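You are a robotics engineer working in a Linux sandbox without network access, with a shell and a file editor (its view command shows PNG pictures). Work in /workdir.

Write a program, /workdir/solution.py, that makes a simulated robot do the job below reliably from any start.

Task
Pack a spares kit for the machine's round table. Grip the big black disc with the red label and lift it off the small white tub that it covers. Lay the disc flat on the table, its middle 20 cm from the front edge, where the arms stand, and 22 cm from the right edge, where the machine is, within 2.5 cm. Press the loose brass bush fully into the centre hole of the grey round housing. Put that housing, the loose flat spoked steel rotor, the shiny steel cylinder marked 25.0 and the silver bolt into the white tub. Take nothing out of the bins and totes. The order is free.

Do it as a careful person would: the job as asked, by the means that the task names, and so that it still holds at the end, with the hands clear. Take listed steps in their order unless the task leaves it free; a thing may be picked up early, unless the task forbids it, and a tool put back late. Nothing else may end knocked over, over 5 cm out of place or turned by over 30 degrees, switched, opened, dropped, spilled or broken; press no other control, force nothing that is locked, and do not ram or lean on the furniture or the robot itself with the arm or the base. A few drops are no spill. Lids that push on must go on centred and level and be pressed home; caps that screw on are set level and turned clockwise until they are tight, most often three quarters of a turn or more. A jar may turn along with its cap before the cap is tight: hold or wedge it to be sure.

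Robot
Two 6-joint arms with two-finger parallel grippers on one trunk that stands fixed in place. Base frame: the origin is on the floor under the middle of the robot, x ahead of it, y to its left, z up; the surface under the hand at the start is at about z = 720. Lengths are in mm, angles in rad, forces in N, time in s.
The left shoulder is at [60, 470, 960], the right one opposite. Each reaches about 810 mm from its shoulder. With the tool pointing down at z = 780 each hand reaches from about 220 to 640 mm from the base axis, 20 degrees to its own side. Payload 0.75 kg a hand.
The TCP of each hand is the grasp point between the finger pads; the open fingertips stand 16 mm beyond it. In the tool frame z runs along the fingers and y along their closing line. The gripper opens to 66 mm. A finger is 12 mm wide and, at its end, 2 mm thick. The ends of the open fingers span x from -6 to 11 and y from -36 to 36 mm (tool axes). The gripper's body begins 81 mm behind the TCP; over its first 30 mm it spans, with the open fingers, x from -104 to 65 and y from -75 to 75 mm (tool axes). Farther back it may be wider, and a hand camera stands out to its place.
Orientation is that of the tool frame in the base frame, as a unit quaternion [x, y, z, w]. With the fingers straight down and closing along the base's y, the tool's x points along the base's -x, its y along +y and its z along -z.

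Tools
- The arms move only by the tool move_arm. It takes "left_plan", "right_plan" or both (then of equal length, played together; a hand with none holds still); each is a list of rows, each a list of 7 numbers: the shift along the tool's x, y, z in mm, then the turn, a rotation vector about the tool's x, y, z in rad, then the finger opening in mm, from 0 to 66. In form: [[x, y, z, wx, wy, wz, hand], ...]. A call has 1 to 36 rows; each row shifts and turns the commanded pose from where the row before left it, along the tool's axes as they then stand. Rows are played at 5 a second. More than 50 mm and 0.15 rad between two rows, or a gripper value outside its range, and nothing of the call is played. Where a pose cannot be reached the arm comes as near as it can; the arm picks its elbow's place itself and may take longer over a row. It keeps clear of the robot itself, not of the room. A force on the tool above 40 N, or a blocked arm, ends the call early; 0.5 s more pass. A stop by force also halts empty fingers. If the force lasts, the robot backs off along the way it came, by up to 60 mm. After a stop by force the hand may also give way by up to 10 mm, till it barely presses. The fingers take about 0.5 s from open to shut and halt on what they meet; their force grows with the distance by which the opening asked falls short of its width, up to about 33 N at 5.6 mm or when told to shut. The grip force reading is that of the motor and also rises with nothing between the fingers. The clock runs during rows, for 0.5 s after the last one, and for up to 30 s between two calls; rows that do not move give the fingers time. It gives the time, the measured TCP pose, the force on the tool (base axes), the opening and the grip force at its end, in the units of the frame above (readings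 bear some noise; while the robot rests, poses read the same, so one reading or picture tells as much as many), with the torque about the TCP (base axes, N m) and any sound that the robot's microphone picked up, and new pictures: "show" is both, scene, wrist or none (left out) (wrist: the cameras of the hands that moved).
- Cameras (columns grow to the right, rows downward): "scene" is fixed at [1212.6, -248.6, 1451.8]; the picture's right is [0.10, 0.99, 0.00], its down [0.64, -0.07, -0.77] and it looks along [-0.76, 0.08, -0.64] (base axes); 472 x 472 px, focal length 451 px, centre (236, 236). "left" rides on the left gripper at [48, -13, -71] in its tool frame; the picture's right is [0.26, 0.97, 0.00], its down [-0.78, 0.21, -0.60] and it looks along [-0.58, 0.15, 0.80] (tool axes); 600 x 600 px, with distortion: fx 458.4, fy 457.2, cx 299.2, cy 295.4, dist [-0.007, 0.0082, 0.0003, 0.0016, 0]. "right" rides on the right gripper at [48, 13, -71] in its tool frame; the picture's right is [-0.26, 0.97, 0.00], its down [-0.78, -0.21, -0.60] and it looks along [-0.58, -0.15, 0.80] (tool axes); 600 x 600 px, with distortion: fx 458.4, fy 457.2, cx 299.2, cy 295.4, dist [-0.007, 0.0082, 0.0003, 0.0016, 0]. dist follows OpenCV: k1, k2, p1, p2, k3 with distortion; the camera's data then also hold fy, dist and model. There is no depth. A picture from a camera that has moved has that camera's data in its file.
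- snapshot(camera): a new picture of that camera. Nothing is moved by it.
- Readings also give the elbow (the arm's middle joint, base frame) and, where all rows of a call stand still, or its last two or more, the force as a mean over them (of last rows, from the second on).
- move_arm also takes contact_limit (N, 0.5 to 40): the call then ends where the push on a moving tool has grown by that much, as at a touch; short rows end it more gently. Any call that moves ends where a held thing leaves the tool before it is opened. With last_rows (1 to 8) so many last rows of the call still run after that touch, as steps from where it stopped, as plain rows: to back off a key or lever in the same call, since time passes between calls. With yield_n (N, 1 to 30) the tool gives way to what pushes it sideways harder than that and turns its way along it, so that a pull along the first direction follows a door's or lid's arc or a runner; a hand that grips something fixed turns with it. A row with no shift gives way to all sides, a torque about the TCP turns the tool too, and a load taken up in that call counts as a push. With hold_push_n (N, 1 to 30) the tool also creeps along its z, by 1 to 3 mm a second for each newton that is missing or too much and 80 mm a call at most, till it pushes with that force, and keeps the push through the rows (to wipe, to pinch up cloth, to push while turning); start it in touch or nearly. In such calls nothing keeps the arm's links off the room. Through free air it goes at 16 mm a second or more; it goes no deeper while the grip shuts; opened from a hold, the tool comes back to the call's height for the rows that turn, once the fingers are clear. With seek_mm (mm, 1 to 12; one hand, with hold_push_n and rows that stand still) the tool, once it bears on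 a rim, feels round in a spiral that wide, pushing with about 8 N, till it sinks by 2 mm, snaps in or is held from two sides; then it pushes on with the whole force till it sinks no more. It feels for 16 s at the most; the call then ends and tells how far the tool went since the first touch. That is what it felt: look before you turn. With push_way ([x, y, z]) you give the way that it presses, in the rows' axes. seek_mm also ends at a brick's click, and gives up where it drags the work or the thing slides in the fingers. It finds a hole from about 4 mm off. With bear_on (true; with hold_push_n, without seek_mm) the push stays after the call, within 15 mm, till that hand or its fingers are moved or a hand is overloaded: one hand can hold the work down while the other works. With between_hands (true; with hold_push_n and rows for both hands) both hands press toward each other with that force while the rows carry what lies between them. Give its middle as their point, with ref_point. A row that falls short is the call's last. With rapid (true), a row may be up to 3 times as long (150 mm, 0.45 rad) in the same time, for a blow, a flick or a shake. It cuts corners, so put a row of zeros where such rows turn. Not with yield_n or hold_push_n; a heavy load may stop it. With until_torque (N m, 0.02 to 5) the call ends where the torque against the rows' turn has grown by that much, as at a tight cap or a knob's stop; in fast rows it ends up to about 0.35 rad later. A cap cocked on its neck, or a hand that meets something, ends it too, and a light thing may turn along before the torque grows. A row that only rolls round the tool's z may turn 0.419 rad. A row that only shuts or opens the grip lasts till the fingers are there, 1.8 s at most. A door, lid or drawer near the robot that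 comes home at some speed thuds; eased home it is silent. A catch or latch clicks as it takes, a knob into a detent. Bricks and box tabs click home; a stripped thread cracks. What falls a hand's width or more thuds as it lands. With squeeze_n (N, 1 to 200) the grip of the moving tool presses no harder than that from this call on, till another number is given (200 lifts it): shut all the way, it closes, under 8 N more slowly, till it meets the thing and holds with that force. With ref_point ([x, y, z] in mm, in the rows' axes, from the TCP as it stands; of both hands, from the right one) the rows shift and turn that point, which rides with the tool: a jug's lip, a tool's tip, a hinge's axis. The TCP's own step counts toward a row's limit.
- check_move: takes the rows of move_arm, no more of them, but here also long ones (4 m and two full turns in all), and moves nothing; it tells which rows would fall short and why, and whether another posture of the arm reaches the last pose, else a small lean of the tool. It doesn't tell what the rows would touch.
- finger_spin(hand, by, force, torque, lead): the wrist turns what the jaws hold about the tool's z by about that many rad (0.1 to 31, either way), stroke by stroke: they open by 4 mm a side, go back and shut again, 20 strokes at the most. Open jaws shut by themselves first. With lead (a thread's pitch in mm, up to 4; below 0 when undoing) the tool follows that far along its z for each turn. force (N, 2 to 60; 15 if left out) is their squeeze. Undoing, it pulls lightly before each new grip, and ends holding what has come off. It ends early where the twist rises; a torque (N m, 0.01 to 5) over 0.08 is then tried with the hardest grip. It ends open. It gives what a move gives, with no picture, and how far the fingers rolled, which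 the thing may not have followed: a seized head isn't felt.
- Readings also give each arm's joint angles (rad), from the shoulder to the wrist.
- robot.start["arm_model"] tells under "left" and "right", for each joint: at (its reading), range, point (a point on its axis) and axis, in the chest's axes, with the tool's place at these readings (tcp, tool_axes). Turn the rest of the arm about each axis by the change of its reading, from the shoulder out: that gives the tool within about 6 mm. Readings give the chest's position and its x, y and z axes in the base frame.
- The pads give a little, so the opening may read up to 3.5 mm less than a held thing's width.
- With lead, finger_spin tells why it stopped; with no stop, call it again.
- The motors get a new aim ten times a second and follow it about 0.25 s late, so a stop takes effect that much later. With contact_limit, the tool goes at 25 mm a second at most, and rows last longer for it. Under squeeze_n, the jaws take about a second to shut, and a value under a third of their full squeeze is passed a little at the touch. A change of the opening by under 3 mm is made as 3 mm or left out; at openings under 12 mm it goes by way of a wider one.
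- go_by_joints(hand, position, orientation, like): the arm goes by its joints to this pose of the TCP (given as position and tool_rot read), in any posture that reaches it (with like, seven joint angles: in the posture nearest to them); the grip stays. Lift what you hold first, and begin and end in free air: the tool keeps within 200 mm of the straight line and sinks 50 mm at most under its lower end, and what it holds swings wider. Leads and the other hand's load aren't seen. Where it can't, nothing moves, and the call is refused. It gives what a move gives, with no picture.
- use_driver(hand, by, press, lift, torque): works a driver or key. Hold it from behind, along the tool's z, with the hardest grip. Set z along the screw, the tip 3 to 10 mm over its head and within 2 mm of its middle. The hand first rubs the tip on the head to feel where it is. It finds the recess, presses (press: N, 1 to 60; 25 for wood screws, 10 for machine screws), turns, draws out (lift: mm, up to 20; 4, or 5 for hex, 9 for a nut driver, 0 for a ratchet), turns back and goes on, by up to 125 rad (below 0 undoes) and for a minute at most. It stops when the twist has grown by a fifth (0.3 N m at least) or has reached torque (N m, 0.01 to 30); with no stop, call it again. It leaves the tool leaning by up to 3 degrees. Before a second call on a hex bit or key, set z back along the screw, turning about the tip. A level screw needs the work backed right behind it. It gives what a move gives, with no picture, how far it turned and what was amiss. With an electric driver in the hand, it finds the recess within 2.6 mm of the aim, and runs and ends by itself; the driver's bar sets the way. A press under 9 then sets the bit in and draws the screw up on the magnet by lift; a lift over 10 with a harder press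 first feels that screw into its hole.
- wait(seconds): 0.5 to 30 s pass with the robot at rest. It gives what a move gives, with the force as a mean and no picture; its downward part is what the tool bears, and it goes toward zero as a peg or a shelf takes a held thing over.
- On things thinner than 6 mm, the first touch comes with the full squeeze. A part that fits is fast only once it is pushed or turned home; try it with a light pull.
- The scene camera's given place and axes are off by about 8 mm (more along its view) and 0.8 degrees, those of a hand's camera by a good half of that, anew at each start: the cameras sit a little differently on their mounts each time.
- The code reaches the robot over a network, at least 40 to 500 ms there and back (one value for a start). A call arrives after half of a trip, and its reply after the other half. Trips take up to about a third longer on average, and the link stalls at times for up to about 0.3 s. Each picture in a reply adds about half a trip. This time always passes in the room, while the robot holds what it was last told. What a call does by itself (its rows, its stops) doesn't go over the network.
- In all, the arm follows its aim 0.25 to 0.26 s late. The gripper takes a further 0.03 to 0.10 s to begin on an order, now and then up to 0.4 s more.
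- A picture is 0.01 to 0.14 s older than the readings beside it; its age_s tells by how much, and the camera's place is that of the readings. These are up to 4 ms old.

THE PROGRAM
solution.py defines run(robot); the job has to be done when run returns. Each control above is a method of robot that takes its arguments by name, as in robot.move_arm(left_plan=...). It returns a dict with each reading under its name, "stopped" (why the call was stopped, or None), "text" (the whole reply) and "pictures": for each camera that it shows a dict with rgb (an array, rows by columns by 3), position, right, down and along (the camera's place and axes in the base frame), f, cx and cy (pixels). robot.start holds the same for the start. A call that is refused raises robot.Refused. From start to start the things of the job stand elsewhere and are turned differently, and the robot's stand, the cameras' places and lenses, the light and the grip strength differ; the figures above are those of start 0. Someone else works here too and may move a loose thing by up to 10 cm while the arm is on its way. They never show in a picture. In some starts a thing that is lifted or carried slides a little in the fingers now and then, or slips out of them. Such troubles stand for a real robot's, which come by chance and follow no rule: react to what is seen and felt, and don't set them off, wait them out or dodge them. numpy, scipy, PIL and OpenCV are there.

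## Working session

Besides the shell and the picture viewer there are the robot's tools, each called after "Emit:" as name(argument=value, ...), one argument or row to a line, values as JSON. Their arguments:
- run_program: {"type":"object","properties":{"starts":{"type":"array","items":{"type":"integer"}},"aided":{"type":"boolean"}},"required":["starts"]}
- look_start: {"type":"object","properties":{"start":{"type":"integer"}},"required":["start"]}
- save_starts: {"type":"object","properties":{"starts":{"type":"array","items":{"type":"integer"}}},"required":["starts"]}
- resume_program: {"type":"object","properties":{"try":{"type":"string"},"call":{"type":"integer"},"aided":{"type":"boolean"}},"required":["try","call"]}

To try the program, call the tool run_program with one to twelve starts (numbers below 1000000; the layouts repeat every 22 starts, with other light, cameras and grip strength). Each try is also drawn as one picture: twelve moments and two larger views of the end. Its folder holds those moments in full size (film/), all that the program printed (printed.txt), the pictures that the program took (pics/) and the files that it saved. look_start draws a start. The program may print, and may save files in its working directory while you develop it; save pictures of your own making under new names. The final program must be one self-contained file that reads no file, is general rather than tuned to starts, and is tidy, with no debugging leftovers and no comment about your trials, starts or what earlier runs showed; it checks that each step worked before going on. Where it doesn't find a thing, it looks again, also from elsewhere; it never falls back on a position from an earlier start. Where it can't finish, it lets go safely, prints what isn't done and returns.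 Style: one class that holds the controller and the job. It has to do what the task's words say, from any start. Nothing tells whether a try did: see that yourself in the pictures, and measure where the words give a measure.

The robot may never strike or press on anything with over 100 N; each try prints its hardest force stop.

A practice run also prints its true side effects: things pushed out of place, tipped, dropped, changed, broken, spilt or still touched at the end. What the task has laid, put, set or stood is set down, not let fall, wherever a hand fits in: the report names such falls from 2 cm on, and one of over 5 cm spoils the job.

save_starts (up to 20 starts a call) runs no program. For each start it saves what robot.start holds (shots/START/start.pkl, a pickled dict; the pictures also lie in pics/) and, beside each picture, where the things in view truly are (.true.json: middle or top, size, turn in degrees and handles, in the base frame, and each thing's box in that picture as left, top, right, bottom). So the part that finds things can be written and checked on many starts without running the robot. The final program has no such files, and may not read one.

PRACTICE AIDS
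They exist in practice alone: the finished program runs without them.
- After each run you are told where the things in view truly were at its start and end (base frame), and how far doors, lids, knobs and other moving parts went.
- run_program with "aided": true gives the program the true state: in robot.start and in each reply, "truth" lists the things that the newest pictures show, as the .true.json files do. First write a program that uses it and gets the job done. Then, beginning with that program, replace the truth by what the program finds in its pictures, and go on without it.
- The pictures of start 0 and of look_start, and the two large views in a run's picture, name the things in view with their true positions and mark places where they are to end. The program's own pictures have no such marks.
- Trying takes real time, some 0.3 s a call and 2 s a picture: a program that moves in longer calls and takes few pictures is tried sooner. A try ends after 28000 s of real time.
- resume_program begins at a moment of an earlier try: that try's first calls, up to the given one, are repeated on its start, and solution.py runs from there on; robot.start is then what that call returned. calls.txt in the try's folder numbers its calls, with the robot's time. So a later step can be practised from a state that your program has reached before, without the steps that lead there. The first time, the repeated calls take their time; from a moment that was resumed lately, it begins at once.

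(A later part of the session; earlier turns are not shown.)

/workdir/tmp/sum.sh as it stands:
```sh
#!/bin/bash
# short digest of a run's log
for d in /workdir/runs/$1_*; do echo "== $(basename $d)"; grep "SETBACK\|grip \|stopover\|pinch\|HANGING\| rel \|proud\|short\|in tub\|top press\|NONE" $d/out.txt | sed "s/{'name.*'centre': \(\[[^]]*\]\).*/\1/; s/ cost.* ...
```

Emit:
run_program(
  starts=[8,4,5,6],
  aided=true,
)

```text
start 8: the program ran to its end; ended at 549 s after 240 calls; force stops 0; side effects: none; picture: runs/026_start8/film.png
truly, at the start (base frame, mm): disc middle [440.0, -90.0, 773.0], turned -90.0 degrees; tall housing middle [289.0, -19.0, 735.0], turned 138.0 degrees; rotor middle [348.0, 164.0, 726.0], turned 98.0 degrees; weighing tub middle [440.0, -90.0, 750.0], turned -90.0 degrees; setting master middle [469.0, 108.0, 732.0], turned 115.0 degrees; bolt middle [244.0, -104.0, 729.0], turned 123.0 degrees; brass bush middle [330.0, 70.0, 726.0], turned -90.0 degrees; parts scale tare button middle [294.0, 335.0, 739.0], slid to -0.0 (shut 0.0, open 2.0)
truly, at the end (base frame, mm): disc middle [419.0, -280.0, 748.0], turned -107.0 degrees; stores table top [420.0, -50.0, 720.0], turned -90.0 degrees; tall housing middle [450.0, -110.0, 739.0], turned 72.0 degrees; rotor middle [407.0, -104.0, 755.0], turned 12.0 degrees; weighing tub middle [426.0, -106.0, 750.0], turned -92.0 degrees; bolt middle [439.0, -69.0, 733.0], turned -4.0 degrees; parts scale tare button middle [294.0, 335.0, 739.0], slid to -0.0 (shut 0.0, open 2.0); parts scale middle [380.0, 390.0, 729.0], turned -90.0 degrees; brass bush middle [450.0, -110.0, 747.0], turned -166.0 degrees
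truly, parts that move: parts scale tare button slides from 0 (shut) to 2 (open) mm: -0 at the start, -0 to -0 on the way, -0 at the end
Setback: something is in the way of the right hand
Setback: something is in the way of the right hand
Setback: something is in the way of the right hand
The kit is packed.

start 4: the program ran to its end; ended at 799 s after 374 calls; force stops 0; side effects: none; picture: runs/026_start4/film.png
truly, at the start (base frame, mm): disc middle [521.0, -100.0, 773.0], turned -90.0 degrees; stores table top [420.0, -150.0, 720.0], turned -90.0 degrees; tall housing middle [331.0, -46.0, 735.0], turned 0.0 degrees; rotor middle [524.0, 228.0, 726.0], turned -132.0 degrees; weighing tub middle [521.0, -100.0, 750.0], turned -90.0 degrees; setting master middle [595.0, 80.0, 732.0], turned -111.0 degrees; bolt middle [290.0, -208.0, 729.0], turned 26.0 degrees; brass bush middle [411.0, 60.0, 726.0], turned -90.0 degrees; parts scale tare button middle [375.0, 325.0, 739.0], slid to -0.0 (shut 0.0, open 2.0)
truly, at the end (base frame, mm): disc middle [424.0, -379.0, 748.0], turned -131.0 degrees; stores table top [420.0, -150.0, 720.0], turned -90.0 degrees; tall housing middle [544.0, -103.0, 739.0], turned -64.0 degrees; rotor middle [502.0, -91.0, 755.0], turned 143.0 degrees; weighing tub middle [520.0, -100.0, 750.0], turned -89.0 degrees; bolt middle [534.0, -65.0, 733.0], turned -2.0 degrees; parts scale tare button middle [375.0, 325.0, 739.0], slid to -0.0 (shut 0.0, open 2.0); parts scale middle [461.0, 380.0, 729.0], turned -90.0 degrees
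truly, parts that move: parts scale tare button slides from 0 (shut) to 2 (open) mm: -0 at the start, -0 to -0 on the way, -0 at the end
Setback: the bush doesn't enter the hole
Setback: the bush doesn't enter the hole
Setback: the bush doesn't enter the hole
Setback: the bush doesn't enter the hole
The kit is packed.

start 5: the program ran to its end; ended at 516 s after 217 calls; force stops 0; side effects: none; picture: runs/026_start5/film.png
truly, at the start (base frame, mm): disc middle [490.0, -10.0, 773.0], turned -90.0 degrees; stores table top [470.0, -100.0, 720.0], turned -90.0 degrees; tall housing middle [294.0, 121.0, 735.0], turned -174.0 degrees; rotor middle [541.0, 247.0, 726.0], turned 75.0 degrees; weighing tub middle [490.0, -10.0, 750.0], turned -90.0 degrees; setting master middle [631.0, 170.0, 732.0], turned -74.0 degrees; bolt middle [337.0, 51.0, 729.0], turned -125.0 degrees; brass bush middle [380.0, 150.0, 726.0], turned -90.0 degrees; parts scale middle [430.0, 470.0, 729.0], turned -90.0 degrees
truly, at the end (base frame, mm): disc middle [471.0, -328.0, 748.0], turned -148.0 degrees; stores table top [470.0, -100.0, 720.0], turned -90.0 degrees; tall housing middle [488.0, 12.0, 739.0], turned -151.0 degrees; rotor middle [491.0, -31.0, 755.0], turned 67.0 degrees; weighing tub middle [489.0, -12.0, 750.0], turned -90.0 degrees; setting master middle [494.0, -35.0, 736.0], turned -80.0 degrees; parts scale middle [430.0, 470.0, 729.0], turned -90.0 degrees; batch card middle [370.0, 690.0, 720.0], turned -90.0 degrees; ink pad middle [590.0, 640.0, 728.0], turned -90.0 degrees
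truly, parts that move: parts scale tare button slides from 0 (shut) to 2 (open) mm: -0 at the start, -0 to -0 on the way, -0 at the end
The kit is packed.

start 6: the program ran to its end; ended at 180 s after 65 calls; force stops 0; side effects: weigh tub was pushed out of place; disc is still touched; picture: runs/026_start6/film.png
truly, at the start (base frame, mm): disc middle [559.0, -50.0, 773.0], turned -90.0 degrees; stores table top [470.0, -100.0, 720.0], turned -90.0 degrees; tall housing middle [368.0, 76.0, 735.0], turned 104.0 degrees; rotor middle [426.0, 279.0, 726.0], turned -140.0 degrees; weighing tub middle [559.0, -50.0, 750.0], turned -90.0 degrees; setting master middle [524.0, 113.0, 732.0], turned 61.0 degrees; bolt middle [436.0, -28.0, 729.0], turned -54.0 degrees; brass bush middle [449.0, 110.0, 726.0], turned -90.0 degrees
truly, at the end (base frame, mm): disc middle [465.0, -341.0, 774.0], turned -147.0 degrees; stores table top [470.0, -100.0, 720.0], turned -90.0 degrees; tall housing middle [368.0, 76.0, 735.0], turned 104.0 degrees; rotor middle [426.0, 279.0, 726.0], turned -140.0 degrees; weighing tub middle [517.0, -141.0, 750.0], turned -91.0 degrees; setting master middle [524.0, 113.0, 732.0], turned 61.0 degrees; bolt middle [436.0, -28.0, 729.0], turned -54.0 degrees; parts scale tare button middle [413.0, 375.0, 739.0], slid to -0.0 (shut 0.0, open 2.0); parts scale middle [499.0, 430.0, 729.0], turned -90.0 degrees; batch card middle [370.0, 690.0, 720.0], turned -90.0 degrees; brass bush middle [449.0, 110.0, 726.0], turned -90.0 degrees; ink pad middle [590.0, 640.0, 728.0], turned -90.0 degrees
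truly, parts that move: parts scale tare button slides from 0 (shut) to 2 (open) mm: -0 at the start, -0 to -0 on the way, -0 at the end
Setback: the disc has met something on its way down
Setback: the disc has met something on its way down
Setback: the disc has met something on its way down
Setback: the disc has met something on its way down
Setback: the disc has met something on its way down
Setback: the disc has met something on its way down
Setback: the disc has met something on its way down
Setback: there is no room for the disc
Setback: there is no room for the disc
Setback: there is no room for the disc
Setback: there is no room for the disc
Setback: there is no room for the disc
Setback: there is no room for the disc
Setback: there is no room for the disc
Setback: there is no room for the disc
Setback: there is no room for the disc
Setback: there is no room for the disc
Setback: there is no room for the disc
Setback: there is no room for the disc
Setback: there is no room for the disc
Setback: there is no room for the disc
Not done: laying the disc, pressing the bush home, packing the bolt, packing the cylinder, packing the bushed housing, packing the rotor, putting the tub back, checking the disc, clearing the hands
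```

```bash
cd /workdir; tmp/sum.sh 026 | cut -c1-3000; awk -F'[][]' '$2>=22 && $2<=45' runs/026_start6/out.txt | cut -c1-150
```

```text
== 026_start4
[22] grip disc right lean 15.0 yaw 39.05 cost 2.6 draw [-38.8 -31.5 0. ] [];[45] grip bush left lean 10.0 yaw -50.24;[57] rel [ 2.1 0.6 63.2];[59] rel [-0.8 0.8 32.6];[63] rel [ 0.1 1.5 22.1];[65] rel [ 1. -0.5 34. ];[69] rel [ 1.2 0.8 21.5];[71] rel [ 0.2 -0.1 30.9];[75] rel [ 0.6 0.9 20.9];[77] rel [-0.3 1.2 33.6];[81] rel [ 0.3 0.7 20.6];[81] stopover bush [405. 60. 720.];[87] SETBACK the bush doesn't enter the hole;[88] grip bush left lean 10.0 yaw -49.89;[98] rel [ 1.1 0.5 61.9];[100] rel [-0.8 -0.1 32.5];[104] rel [-0.7 3. 21.6];[106] rel [ 0.4 -1.1 32.8];[110] rel [-1.1 1. 21. ];[112] rel [ 0.1 0.1 33.7];[116] rel [-1.4 2.4 20.4];[118] rel [-0.5 -0.4 31.7];[122] rel [-0.7 2.2 20.2];[122] stopover bush [405. 60. 720.];[127] SETBACK the bush doesn't enter the hole;[128] grip bush left lean 10.0 yaw -49.74;[139] rel [ 0.2 -3.5 60.1];[141] rel [ 1.1 -1. 34.1];[145] rel [-0.4 1.8 21.2];[147] rel [-0.3 -0.6 32.2];[151] rel [-2.2 1.9 21.2];[153] rel [-0.9 0.7 33.5];[157] rel [-0.8 -2. 24. ];[159] rel [-1.5 -1.1 32.4];[163] rel [-0.9 2.4 21. ];[163] stopover bush [405. 60. 720.];[168] SETBACK the bush doesn't enter the hole;[169] grip bush left lean 10.0 yaw -49.83;[180] rel [-1.2 -0.3 59.6];[182] rel [ 2. -0.3 33.6];[186] rel [-0.3 1. 20.9];[188] rel [ 0.6 -0.3 31.4];[192] rel [-0. 0.5 21.7];[194] rel [ 0.5 0. 32.6];[198] rel [-0.5 2.4 20.7];[200] rel [ 1.1 -0.7 31.6];[204] rel [-1. 2.2 20.2];[204] stopover bush [405. 60. 720.];[209] SETBACK the bush doesn't enter the hole;[210] grip bush left lean 10.0 yaw -49.9;[221] rel [ 1. -0.4 59.9];[223] rel [-0.4 1. 34.3];[227] rel [ 0.2 -0.6 16.7];[234] top press [-1.4 0.8 1.1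];[237] proud -0.84 [315.0, -15.0, 743.0];[237] grip bolt right lean 0.0 yaw 27.17;[253] short 5.89;[259] in tub bolt [ 8.2 30.9 3.5] 0.7;[259] grip cylinder left lean 32.0 yaw -36.44 cost 9.23 draw [-24.1 17.8 0. ] [];[271] stopover cylinder [ 285. -105. 720.];[277] grip cylinder right lean 0.0 yaw 58.12;[280] grip cylinder right lean 0.0 yaw 59.27;[293] short 0.37;[299] in tub cylinder [-22.7 2.6 1.1] 0.9;[299] grip bushed housing right lean 10.0 yaw 61.41;[313] short 0.34;[319] in tub bushed housing [25. -3.9 2.4] 0.8;[319] grip rotor left lean 0.0 yaw -28.02;[329] stopover rotor [285. 15. 720.];[334] grip rotor right lean 5.0 yaw 50.14;[349] short 0.86;[355] in tub rotor None None;[355] see rotor NONE;[355] pinch right 10.0 -0.28 [ 479.6 -130.8 719.8] -> [ 514. -101.6 720. ];
== 026_start5
[22] grip disc right lean 26.0 yaw 46.12 cost 5.35 draw [-48.5 -50.5 0. ] [];[44] grip bush left lean 0.0 yaw -45.03;[56] rel [ 0.1 0.7 61.4];[58] rel [-0.8 1.8 32. ];[62] rel [ 0.2 -0.2 17.5];[69] top press [ 0.7 -0.1 0.6];[72] proud -1.07 [292.0, 122.0, 743.0];[72] grip bolt right lean 15.0 yaw 53.59;[87] short 2.2;[93] in tub bolt [ 8.6 -29.7 3.6] 0.62;[93] grip cylinder left lean 26.0 yaw -28.39 cost 11.2 draw [-35.2 19. 0. ] [];[103] stopover cylinder [315. -15. 720.];[109] grip cylinder right lean 5.0 yaw 60.36;[122] short 0.29;[128] in tub cylinder [-23.3 -3.5 2.6] 0.98;[128] grip bushed housing left lean 5.0 yaw -55.91;[137] stopover bushed housing [315. 0. 720.];[142] grip bushed housing right lean 10.0 yaw 61.33;[155] short 0.79;[161] in tub bushed housing [23.4 2.1 4.5] 0.82;[161] grip rotor left lean 5.0 yaw -25.41;[170] stopover rotor [315. 0. 720.];[175] grip rotor right lean 10.0 yaw 61.21;[178] see rotor NONE;[180] see rotor NONE;[192] short 0.32;[198] in tub rotor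 [-18.7 -2.7 25.7] 0.77;[198] pinch right 26.0 90.85 [450. -68.5 719.9] -> [494.6 -18. 720. ];
== 026_start6
[22] grip disc right lean 32.0 yaw 39.69 cost 8.63 draw [-41.5 -91. 0. ] [];[35] SETBACK the disc has met something on its way down;[38] SETBACK the disc has met something on its way down;[41] SETBACK the disc has met something on its way down;[44] SETBACK the disc has met something on its way down;[47] SETBACK the disc has met something on its way down;[50] SETBACK the disc has met something on its way down;[53] SETBACK the disc has met something on its way down;[53] SETBACK there is no room for the disc;[54] SETBACK there is no room for the disc;[55] SETBACK there is no room for the disc;[56] SETBACK there is no room for the disc;[57] SETBACK there is no room for the disc;[58] SETBACK there is no room for the disc;[59] SETBACK there is no room for the disc;[59] SETBACK there is no room for the disc;[60] SETBACK there is no room for the disc;[61] SETBACK there is no room for the disc;[62] SETBACK there is no room for the disc;[63] SETBACK there is no room for the disc;[64] SETBACK there is no room for the disc;[65] SETBACK there is no room for the disc;
== 026_start8
[22] grip disc right lean 5.0 yaw 45.14 cost 0.92 draw [-14.1 -14.2 0. ] [];[44] grip bush left lean 5.0 yaw -55.12;[58] rel [ 0.5 -0.9 64.6];[60] rel [-2. 0. 32.7];[64] rel [ 0.4 0.6 21.1];[66] rel [ 2.6 -0.8 33.5];[70] rel [-0.5 0.4 20.2];[72] rel [-0.6 0.1 32.2];[76] rel [-1. 1.3 20.2];[78] rel [-0.5 0. 33.2];[82] rel [-0.2 1.4 19.7];[89] top press [-1.1 2.1 0.5];[92] proud -1.2 [287.0, -13.0, 743.0];[92] grip bolt right lean 20.0 yaw 122.33;[96] see bolt NONE;[100] grip bolt right lean 10.0 yaw 127.21;[106] SETBACK something is in the way of the right hand;[107] grip bolt right lean 5.0 yaw 126.69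;[113] SETBACK something is in the way of the right hand;[114] grip bolt right lean 5.0 yaw 127.64;[120] SETBACK something is in the way of the right hand;[121] grip bolt right lean 15.0 yaw 128.28;[123] see bolt NONE;[138] short 1.72;[144] in tub bolt [ 7.2 30.7 3.7] 0.69;[144] grip cylinder left lean 20.0 yaw -40.98;[154] stopover cylinder [285. -90. 720.];[160] grip cylinder right lean 0.0 yaw 59.1;[174] short 0.58;[180] in tub cylinder [-23. -0.5 2.4] 1.0;[180] grip bushed housing right lean 5.0 yaw 63.54;[193] short 0.73;[199] in tub bushed housing [24. -3. 3.7] 0.79;[199] grip rotor left lean 0.0 yaw -46.32;[209] stopover rotor [300. 15. 720.];[215] grip rotor right lean 5.0 yaw 63.68;[229] short 1.58;[235] in tub rotor [-17.2 1.5 26.2] 0.87;
[22] mount left namespace(shift=array([-0.3,  0.7, -3. ]), merit=np.float64(0.9666666666666667))
[22] edges namespace(point=array([ 276.7, -200.1,  720. ]), normal=array([-1., -0.,  0.])) namespace(point=array([ 425.3, -552.8,  720. ]), normal=arr
[22]     disc [565.6 -50.3 745. ] truth err [ 6.6 -0.3]
[22]     housing [374.1  76.6 720. ] truth err [6.1 0.6]
[22]     bush [455.6 110.5 720. ] truth err [6.6 0.5]
[22]     cylinder [531.1 113.2 720. ] truth err [7.1 0.2]
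[22]     rotor [432.6 279.9 720. ] truth err [6.6 0.9]
[22]     bolt [439.8 -27.4 720. ] truth err [3.8 0.6]
[22]     left [-0.1  0.6 -1.1  1.  -0.8  0.9] [-0.   5.4  3.5] [-0.  -0.3 -0. ]
[22]     right [-0.1  0.3 -1.3  0.8 -0.4 -0.4] [ 0.  -5.4  0.5] [-0.2  0.2 -0. ]
[22] grip disc right lean 32.0 yaw 39.69 cost 8.63 draw [-41.5 -91.    0. ] []
[24]   mv l t 81.2 to [ 300.  420. 1000.] err [-1.2 -1.2 -0.1] D 342 F [3.7, -0.3, 0.9] gap 66.0  
[25]   mv r t 86.6 to [534. -77. 870.] err [1.5 1.8 2. ] D 517 F [7.9, 7.9, -2.0] gap 46.0  
[26]   see disc [567.8 -49.7 745.4] yaw -0 fit 1.00 view 0.35 truth ([559.0, -50.0, 773.0], 745.0, -90.0, 0)
[26]       -> [566.1 -50.  745. ]
[27]   mv r t 89.4 to [547. -66. 844.] err [-0.2 -1.5 -1.1] D 529 F [-1.0, -1.4, -2.7] gap 46.0  
[28]   mv r t 91.2 to [553. -61. 831.] err [0.2 1.1 1.7] D 537 F [-5.6, -3.9, -1.1] gap 46.0  
[29]   mv r t 93.7 to [563. -53. 811.] err [-0.4  0.   0.6] D 548 F [3.2, 3.6, -0.8] gap 46.0  
[32]   mv r t 101.5 to [ 522. -143.  812.] err [0.4 0.1 0.8] D 459 F [8.2, 4.4, 0.3] gap 22.2 disc 
[33]   mv r t 103.5 to [ 522. -143.  826.] err [ 0.8 -0.3 -5.9] D 460 F [6.3, 4.3, -8.1] gap 22.2 disc 
[34]   mv r t 110.6 to [ 474. -332.  807.] err [-0.5 -1.7 -1. ] D 348 F [3.4, 1.3, -7.0] gap 21.8 disc 
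[35]   mv r t 112.9 to [ 474. -332.  785.] err [ 5.2  2.3 10.7] D 350 F [-3.8, -4.4, 2.5] gap 21.8 disc 
[35] SETBACK the disc has met something on its way down
[36]   mv r t 115.1 to [ 479. -330.  820.] err [-1.9 -1.3 -2.4] D 350 F [-3.9, -2.3, -8.7] gap 21.8 disc 
[37]   mv r t 118.2 to [ 474. -332.  807.] err [0.4 1.5 0.9] D 349 F [4.4, 0.6, -6.1] gap 21.8 disc 
[38]   mv r t 120.4 to [ 474. -332.  785.] err [ 4.5  2.4 10.6] D 349 F [-5.2, -3.0, 3.0] gap 21.8 disc 
[38] SETBACK the disc has met something on its way down
[39]   mv r t 122.6 to [ 478. -330.  820.] err [-1.4 -0.6 -3.8] D 350 F [4.4, 4.4, -8.8] gap 21.8 disc 
[40]   mv r t 125.5 to [ 474. -332.  807.] err [0.7 0.2 0.4] D 349 F [3.5, 3.1, -8.1] gap 21.8 disc 
[41]   mv r t 127.7 to [ 474. -332.  785.] err [ 3.8  0.9 10.6] D 349 F [-6.2, -5.2, 5.6] gap 21.8 disc 
[41] SETBACK the disc has met something on its way down
[42]   mv r t 129.9 to [ 477. -332.  820.] err [-2.2 -1.  -2.1] D 349 F [1.9, 0.4, -9.7] gap 21.8 disc 
[43]   mv r t 132.8 to [ 474. -332.  807.] err [ 1.  -0.5  0.4] D 349 F [4.9, 2.0, -5.1] gap 21.8 disc 
[44]   mv r t 135.0 to [ 474. -332.  785.] err [ 4.4  1.2 10.5] D 349 F [-0.6, -0.3, 1.1] gap 21.8 disc 
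[44] SETBACK the disc has met something on its way down
[45]   mv r t 137.2 to [ 478. -331.  820.] err [-2.6 -2.2 -3.1] D 350 F [-1.6, -0.2, -8.7] gap 21.8 disc 
```

View /workdir/runs/026_start6/film.png

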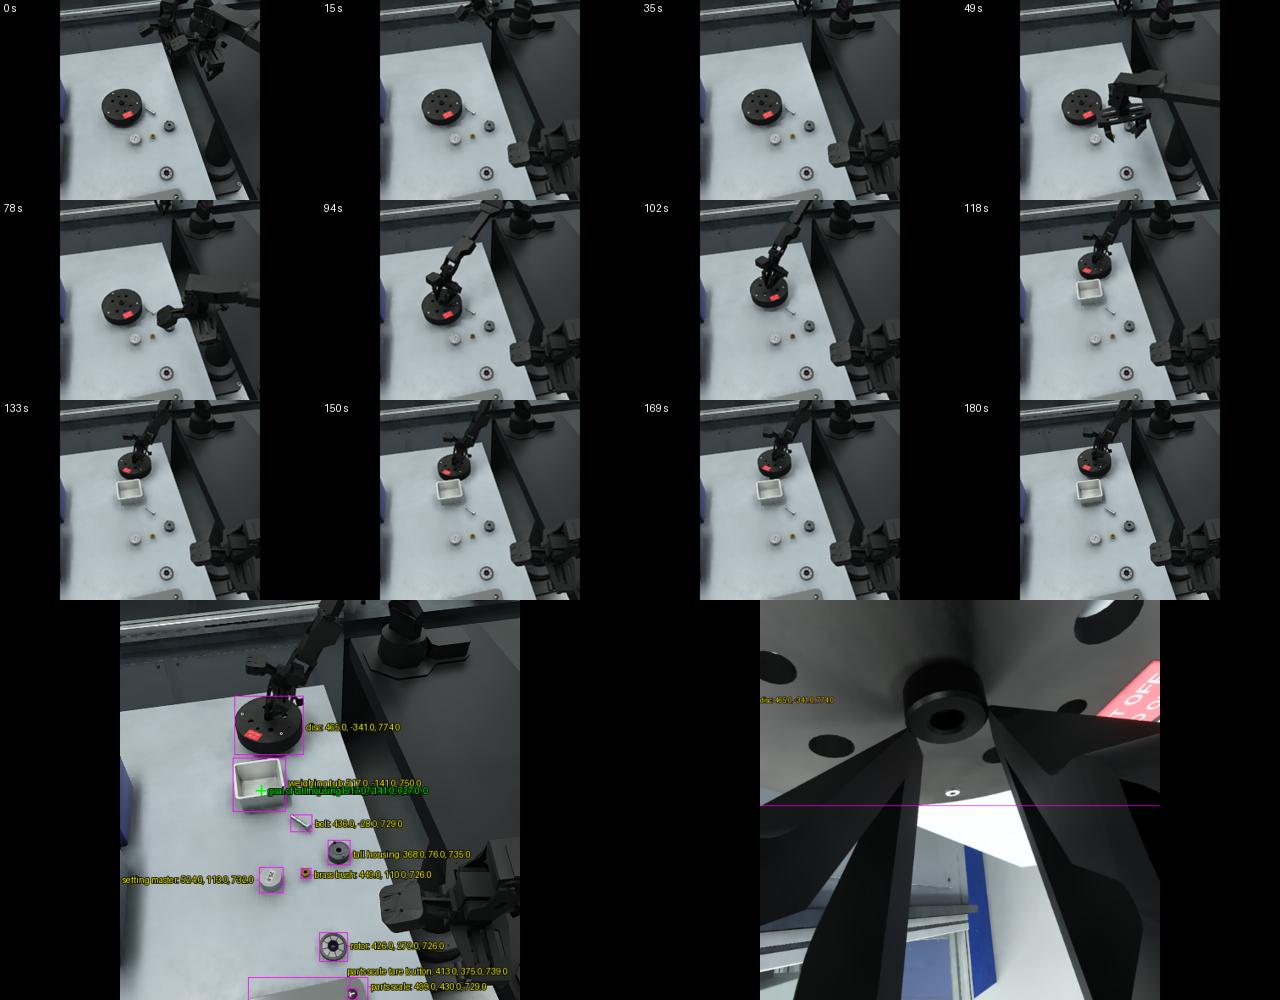

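```bash
cd /workdir; wc -l src/*.py dev/*.py; cat src/h_job.py
```

```text
   159 src/a_geometry.py
   269 src/b_vision.py
   112 src/c_classify.py
   119 src/d_room.py
   241 src/e_control.py
   247 src/f_seeing.py
   148 src/g_planning.py
   410 src/h_job.py
    36 dev/ba.py
    79 dev/ex.py
    56 dev/fing.py
    32 dev/kin.py
    63 dev/lib.py
    25 dev/off.py
    15 dev/plot.py
    15 dev/rep.py
    43 dev/replay.py
    44 dev/truecam.py
    46 dev/vis.py
    38 dev/vtest.py
    35 dev/vtest2.py
  2232 total

    # ------------------------------------------------------------ handling

    def holder(self, kind):
        return next((arm for arm in self.arms.values() if arm.held and arm.held.kind == kind), None)

    def close_in(self, grip, kind):
        """Brings the open fingers before a thing, aiming anew by sight. False if it has been moved."""
        arm, rot, planned = grip.arm, grip.rot, self.things[kind]

        def stays():
            thing = self.things[kind]
            return span(planned.base, thing.base) < 15 and (kind != "bolt" or abs(wrap(thing.yaw - planned.yaw)) < 0.2)

        def view_before(distance):
            self.travel(arm, grip_place(self.things[kind], rot) - distance * rot[:, 2], rot)
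            return self.take_view(arm)

        self.set_opening(arm, GRIPS[kind].opening)
        if kind != "disc" and not self.spot(kind, view_before(75.0 if kind == "bolt" else 90.0), 130.0):
            self.find(kind)
        if stays() and kind != "bolt" and not self.confirm(kind, view_before(70.0 if kind == "disc" else headroom(kind, rot))):
            self.find(kind)
        self.set_opening(arm, GRIPS[kind].opening)
        return stays()

    def lower(self, arm, p, rot):
        """Goes slowly to a pose among things, and fails if something is in the way."""
        self.move(arm, (p, rot), step=12.0, free=False)
        if span(arm.p, p) > 2 or not -3 < arm.p[2] - p[2] < 1.5:
            self.move(arm, (p, rot), free=False)
        if np.linalg.norm(arm.p - p) > 4.5:
            raise Setback(f"something is in the way of the {arm.hand} hand")

    def shut_on(self, arm, thing, lean):
        self.set_opening(arm, 0.0)
        self.play(arm, [arm.command] * 2)
        offset = (thing.base - arm.p) @ arm.rot
        if thing.kind != "tub":
            offset[1] = 0.0
        arm.held = Record(kind=thing.kind, lean=lean, offset=offset, axis=heading(thing.yaw) @ arm.rot,
                          corners=(corners_of(thing) - arm.p) @ arm.rot, borne=False, lifted=False)
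        self.check_hold(arm)

    def check_hold(self, arm):
        if not grips(arm):
            raise Setback(f"the {arm.held.kind} is not between the fingers")

    def forget_hold(self, arm):
        """Takes it that the held thing now stands below where it was in the hand."""
        held, arm.held = arm.held, None
        base = at_height(arm.p + arm.rot @ held.offset, 0)
        covers = held.kind == "disc" and span(base, self.things["tub"].base) < 30
        self.things[held.kind] = set_at(self.things[held.kind], base + covers * COVER_HEIGHT * UP,
                                        bearing(arm.rot @ held.axis))

    def take(self, kind, onward):
        """Picks a thing up with a grip that suits what comes next, and returns the arm."""
        if self.holder(kind):
            return self.holder(kind)
        self.empty_hands()
        for _ in range(5):
            grip = self.plan_grip(kind, onward)
            if grip is None:
                raise Setback(f"no hand gets at the {kind}")
            self.log('grip', kind, grip.arm.hand, 'lean', np.degrees(grip.lean), 'yaw', np.degrees(tool_yaw(grip.rot)), 'cost', grip.cost, 'draw', grip.draw.path[-1] - grip.draw.path[0], grip.draw.blockers)
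            if self.things[kind].level > TABLE:
                self.lane = np.c_[grip.draw.path[:, :2], np.tile([SHAPES[kind].radius + 6, 0], (len(grip.draw.path), 1))]
            if grip.draw.blockers:
                self.stop_over(grip.draw.blockers[0], self.arms.values())
            elif self.close_in(grip, kind):
                break
        else:
            raise Setback(f"the {kind} doesn't keep its place")
        arm, rot, thing = grip.arm, grip.rot, self.things[kind]
        p = grip_place(thing, rot)
        before = p - headroom(kind, rot) * rot[:, 2]
        if np.linalg.norm(arm.p - before) > 25:
            self.travel(arm, before - 15 * rot[:, 2], rot)
        self.settle(arm, before, rot)
        self.lower(arm, p, rot)
        self.shut_on(arm, thing, grip.lean)
        self.lift(arm, grip.draw.path[-1] - grip.draw.path[0])
        return arm

    def lift(self, arm, shift):
        """Slides the gripped thing by shift, and lifts it there. The disc draws the tub along."""
        thing, p, rot = self.things[arm.held.kind], arm.p + shift, arm.rot
        if thing.level > TABLE:
            tub = self.things.get("tub", Record(kind="tub", yaw=0.0))
            self.tub_home = at_height(thing.base, 0) if self.tub_home is None else self.tub_home
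            self.things["tub"] = set_at(tub, at_height(thing.base + shift, 0))
        if shift.any():
            self.move(arm, (p, rot), step=8.0, free=False)
        arm.held.borne = True
        for _ in range(2):
            if not arm.held.lifted:
                self.move(arm, (p + 14 * UP, rot), step=10.0)
                arm.held.lifted = arm.p[2] > p[2] + 6
        self.check_hold(arm)
        if not arm.held.lifted:
            raise Setback(f"the {thing.kind} doesn't come up")

    def bring_down(self, arm, path, rot):
        """Takes the held thing's foot over to a path and down along it; returns how far above the end it stays."""
        places = np.array(path) - rot @ arm.held.offset
        self.travel(arm, places[0], rot)
        self.settle(arm, places[0], rot)
        self.check_hold(arm)
        self.move(arm, *[(p, rot) for p in places[1:-1]], (places[-1] - 2 * UP, rot), step=12.0, free=False)
        self.check_hold(arm)
        return arm.p[2] - places[-1][2]

    def put_down(self, arm, base, rot):
        """Sets the held thing down on the table, lets go and draws the fingers clear."""
        kind = arm.held.kind
        if self.bring_down(arm, [base + 20 * UP, base], rot) > 8:
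            self.clutter = np.vstack([self.clutter, [*base[:2], SHAPES[kind].radius, CLUTTER_HEIGHT]])
            raise Setback(f"the {kind} has met something on its way down")
        self.let_go(arm, GRIPS[kind].opening, 45.0)

    def let_go(self, arm, opening, rise):
        self.forget_hold(arm)
        self.play(arm, [led_pose(arm, arm.q, 0)])
        self.set_opening(arm, opening)
        self.move(arm, (arm.p + rise * UP, arm.rot), step=15.0, free=False)

    def stop_over(self, kind, takers):
        """Sets a thing down at a free place where one of these arms reaches it easily."""
        arm = self.take(kind, lambda arm, lean: self.plan_stopover(arm, lean, kind, takers))
        pose = self.plan_stopover(arm, arm.held.lean, kind, takers)
        if pose is None:
            raise Setback(f"there is no room for the {kind}")
        self.log('stopover', kind, pose.base)
        self.put_down(arm, pose.base, pose.rot)

    def empty_hands(self):
        for arm in self.arms.values():
            if arm.held:
                self.stop_over(arm.held.kind, self.arms.values())

    def move_tub(self, base, yaw):
        """Takes the tub by a wall to another place: it is lifted while it is empty, and slid after that."""
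        tub = self.things["tub"]
        poses = self.plan_pinch(tub, set_at(tub, base, yaw))
        if poses is None:
            raise Setback("no hand gets at the tub")
        here, there = poses
        arm = here.arm
        self.log('pinch', arm.hand, np.degrees(here.lean), np.degrees(tool_yaw(here.rot)), tub.base, '->', base)
        self.set_opening(arm, GRIPS["tub"].opening)
        self.travel(arm, here.p + 45 * UP, here.rot)
        if not self.confirm("tub", self.take_view(arm)):
            self.find("tub")
            raise Setback("the tub has been moved")
        p = here.p + self.things["tub"].base - tub.base
        self.settle(arm, p + 25 * UP, here.rot)
        self.lower(arm, p, here.rot)
        self.shut_on(arm, self.things["tub"], here.lean)
        if self.packed:
            self.move(arm, (there.p, there.rot), step=8.0, free=False)
            self.let_go(arm, GRIPS["tub"].opening, 45.0)
        else:
            arm.held.borne = arm.held.lifted = True
            self.put_down(arm, base, there.rot)
        self.find("tub")

    # ------------------------------------------------------------ the job

    def lay_disc(self):
        """Lifts the disc off the tub and lays it at its place."""
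        there = set_at(self.things["disc"], self.goal)

        def onward(arm, lean):
            return self.stance(arm, there, lean, GRIPS["disc"].opening)

        if not self.holder("disc"):
            for kind in [kind for kind in self.things if kind not in ("disc", "tub")]:
                if self.holder(kind) or beside(self.goal[None], columns_of(self.things[kind])).min() < SHAPES["disc"].radius + 10:
                    self.stop_over(kind, self.arms.values())
        if self.holder("disc") or span(self.things["disc"].base, self.goal) > 12:
            arm = self.take("disc", onward)
            self.put_down(arm, self.goal, (onward(arm, arm.held.lean) or arm).rot)
        self.find("disc")
        if span(self.things["disc"].base, self.goal) > 12:
            raise Setback("the disc lies off its place")
        self.find("tub")
        self.uncovered = True

    def see_bush(self, arm):
        """Sees where the held bush and the housing truly are, and whether the one sticks in the other."""
        view = self.take_view(arm)
        self.check_hold(arm)
        bush = trace(view, "bush", arm.p + arm.rot @ arm.held.offset, 0.0, 9.0)
        self.log_seen("bush", bush, view)
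        if bush:
            arm.held.offset = (bush.base - arm.p) @ arm.rot
        foot = arm.p + arm.rot @ arm.held.offset
        view.load = [(corners_of(set_at(self.things["bush"], foot)) - arm.p) @ arm.rot]
        self.place_view(view)
        if foot[2] > TABLE + SEAT + 9:
            hanging = trace(view, "housing", foot - (SEAT + 2) * UP, 0.0, 4.0)
            standing = trace(view, "housing", self.things["housing"].base, 0.0, 14.0)
            if hanging and foot[2] - hanging.base[2] < SEAT + 6 and not (standing and standing.fit > hanging.fit):
                self.log('HANGING', foot - hanging.base)
                self.things["housing"] = set_at(self.things["housing"], at_height(foot, 0))
                return True
        if not self.confirm("housing", view):
            self.move(arm, (arm.p + 25 * UP, arm.rot), step=15.0, free=False)
            self.find("housing")
            raise Setback("the housing has been moved")
        foot, housing = arm.p + arm.rot @ arm.held.offset, self.things["housing"].base
        self.log('rel', foot - housing)
        return foot[2] - housing[2] < SEAT + 2.8 and span(foot, housing) < 2.5

    def enter_bush(self):
        """Takes the bush and pushes it into the hole as far as the fingers let it."""
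        for kind in ("bush", "housing"):
            if kind not in self.things:
                self.find(kind)
        for _ in range(2):
            if not self.holder("bush") and not self.plan_grip("bush", self.plan_insertion):
                takers = [arm for arm in self.arms.values()
                          if self.stance(arm, self.things["bush"], LEANS[2], GRIPS["bush"].opening)]
                self.stop_over("housing" if takers else "bush", takers or self.arms.values())
        arm = self.take("bush", self.plan_insertion)
        pose = self.plan_insertion(arm, arm.held.lean)

        def over_seat(height):
            return self.things["housing"].base + (SEAT + height) * UP - pose.rot @ arm.held.offset, pose.rot

        if pose:
            self.travel(arm, *over_seat(45))
            self.see_bush(arm)
        for _ in range(4 if pose else 0):
            self.move(arm, over_seat(16), step=12.0)
            sticks = self.see_bush(arm)
            self.move(arm, over_seat(3 if sticks else 5), step=3.0, free=False)
            self.press(arm, 16.0)
            if sticks or self.see_bush(arm):
                self.let_go(arm, GRIPS["bush"].width + 2.5, 16.0)
                del self.things["bush"]
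                self.things["bushed housing"] = Record(**{**vars(self.things.pop("housing")), "kind": "bushed housing"})
                self.presser = pose
                return
        self.stop_over("bush", self.arms.values())
        raise Setback("the bush doesn't enter the hole")

    def press_bush(self):
        """Presses the bush home with the fingertips, and sees whether its flange lies on the housing."""
        kind = "bushed housing"
        if self.presser is None:
            self.enter_bush()
        else:
            self.find(kind)
            self.close_in(self.presser, kind)
        arm, rot = self.presser.arm, self.presser.rot
        for force in (25.0, 31.0):
            p = self.things[kind].base + (SEAT + SHAPES["bush"].top) * UP - rot @ (TIP + [3, 0, 0])
            self.set_opening(arm, 12.0)
            self.move(arm, (p + 10 * UP, rot), (p, rot), step=5.0, free=False)
            self.press(arm, force)
            self.log('top press', arm.p - p)
            if arm.gap > 15:
                self.set_opening(arm, GRIPS["bush"].width + 2.5)
            self.move(arm, (p + 25 * UP, rot), step=15.0, free=False)
            self.set_opening(arm, OPEN)
            view = self.take_view(arm)
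            self.confirm(kind, view)
            proud = flange_gap(view, self.things[kind].base)
            self.log('proud', proud, self.robot.truth.get('bush'))
            if proud is not None and proud < 1.2:
                return
        raise Setback("the bush is not seen to be home")

    def ready_tub(self):
        """Draws the tub nearer if no arm reaches all over its floor."""
        tub = self.things["tub"]
        if self.packers(tub):
            return
        places, costs = self.free_places("tub", 88)
        costs += np.linalg.norm(places - tub.base, axis=1) / 30
        costs += np.min([strain(arm, places + 215 * UP) for arm in self.arms.values()], 0)
        for base in places[np.argsort(costs)[:20]]:
            if self.packers(set_at(tub, base)) and self.plan_pinch(tub, set_at(tub, base)):
                self.move_tub(base, tub.yaw)
                break
        if not self.packers(self.things["tub"]):
            raise Setback("the tub is out of reach")

    def pack(self, kind):
        """Puts a thing into the tub."""
        def onward(arm, lean):
            return self.plan_packing(arm, lean, kind, self.things["tub"])

        if kind in self.packed:
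            return
        holder = self.holder(kind)
        if holder and not onward(holder, holder.held.lean):
            self.stop_over(kind, self.packers(self.things["tub"]) or self.arms.values())
        if not self.holder(kind):
            self.empty_hands()
            self.ready_tub()
            if kind not in self.things:
                self.find(kind)
            if not self.plan_grip(kind, onward):
                self.stop_over(kind, self.packers(self.things["tub"]))
        arm = self.take(kind, onward)
        pose = onward(arm, arm.held.lean)
        if pose:
            base = at_height(self.things["tub"].base - 28 * heading(tool_yaw(pose.rot)), 75)
            rot = tool_down(tool_yaw(pose.rot), pose.lean)
            self.travel(arm, base - rot @ arm.held.offset, rot)
            if not self.confirm("tub", self.take_view(arm)):
                self.find("tub")
            pose = onward(arm, arm.held.lean)
        if pose is None:
            raise Setback("the tub has been moved out of reach")
        short = self.bring_down(arm, pose.path, pose.rot)
        self.log('short', short)
        if pose.path[-1][2] + short + SHAPES[kind].top > TABLE + SHAPES["tub"].top + 5:
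            raise Setback(f"the {kind} has met something on its way into the tub")
        self.let_go(arm, GRIPS[kind].width + (12 if kind == "bolt" else 5), TABLE + 95 - pose.path[-1][2] - short)
        if not self.lies_in_tub(kind, let_go_there=True):
            raise Setback(f"the {kind} has come down beside the tub")

    def lies_in_tub(self, kind, let_go_there=False):
        """Whether a look into the tub shows a thing; one let go in there may be hidden, if it isn't beside it."""
        view, tub = self.find("tub"), self.things["tub"]
        middle = at_height(tub.base, LAYOUT[kind][-1][2])
        if kind == "bolt":
            seen = find_bolt(view, middle, 45.0, lambda points: within(tub, points) > 9, 0.6)
        else:
            seen = detect(view, kind, middle, 40.0)
        self.log('in tub', kind, seen and (seen.base - tub.base) @ turn(tub.yaw * UP), seen and seen.fit)
        if seen is None and let_go_there:
            self.spot(kind, view, 200.0)
        if seen or let_go_there and within(tub, self.things[kind].base) > 0:
            self.packed[kind] = self.things.pop(kind)
        return kind in self.packed

    def return_tub(self):
        """Slides the tub back to where it stood."""
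        for _ in range(3):
            tub = self.things["tub"]
            if span(tub.base, self.tub_home) < 25:
                return
            self.move_tub(self.tub_home, tub.yaw)
        raise Setback("the tub is not back at its place")

    def recover(self):
        """After a setback: draws the hands up, and looks for what has been lost."""
        for arm in self.arms.values():
            if arm.parked:
                continue
            lost = arm.held.kind if arm.held and not (arm.held.lifted and grips(arm)) else None
            if lost:
                arm.strength *= 0.95 if grips(arm) and lost != "tub" else 1.0
                self.forget_hold(arm)
                self.play(arm, [led_pose(arm, arm.q, 0)])
            if arm.held is None and arm.opening == 0:
                self.set_opening(arm, min(arm.gap + 12, OPEN))
            height = max(arm.p[2], min(arm.p[2] + 50, TABLE + 100))
            self.move(arm, (np.r_[arm.p[:2], height], arm.rot), step=15.0, free=False)
            over_tub = lost in LAYOUT and self.uncovered and within(self.things["tub"], self.things[lost].base) > -30
            if lost and not (over_tub and self.lies_in_tub(lost)):
                self.find(lost)

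    def attempt(self, step, *arguments):
        """Whether a step of the job gets done within a few tries."""
        for again in range(ATTEMPTS):
            try:
                if again:
                    self.recover()
                step(*arguments)
                return True
            except (Setback, self.robot.Refused) as setback:
                print(f"Setback: {setback}")
                self.log('SETBACK', setback)
        return False

    def withdraw(self):
        """Sets down whatever is still held, and takes both hands away."""
        self.empty_hands()
        for arm in self.arms.values():
            self.set_opening(arm, OPEN)
            self.park(arm)

    def work(self):
        """Does the job step by step, and prints what is left undone."""
        undone = []

        def do(name, possible, *step):
            if not (possible and self.attempt(*step)):
                undone.append(name)

        do("surveying the table", True, self.survey)
        surveyed = not undone
        do("laying the disc", surveyed, self.lay_disc)
        do("pressing the bush home", surveyed, self.press_bush)
        for kind in LAYOUT:
            do(f"packing the {kind}", self.uncovered and (self.presser or kind != "bushed housing"), self.pack, kind)
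        do("putting the tub back", self.uncovered, self.return_tub)
        do("checking the disc", self.uncovered, self.lay_disc)
        do("clearing the hands", True, self.withdraw)
        print("Not done: " + ", ".join(undone) if undone else "The kit is packed.")


def run(robot):
    KitPacker(robot).work()
```

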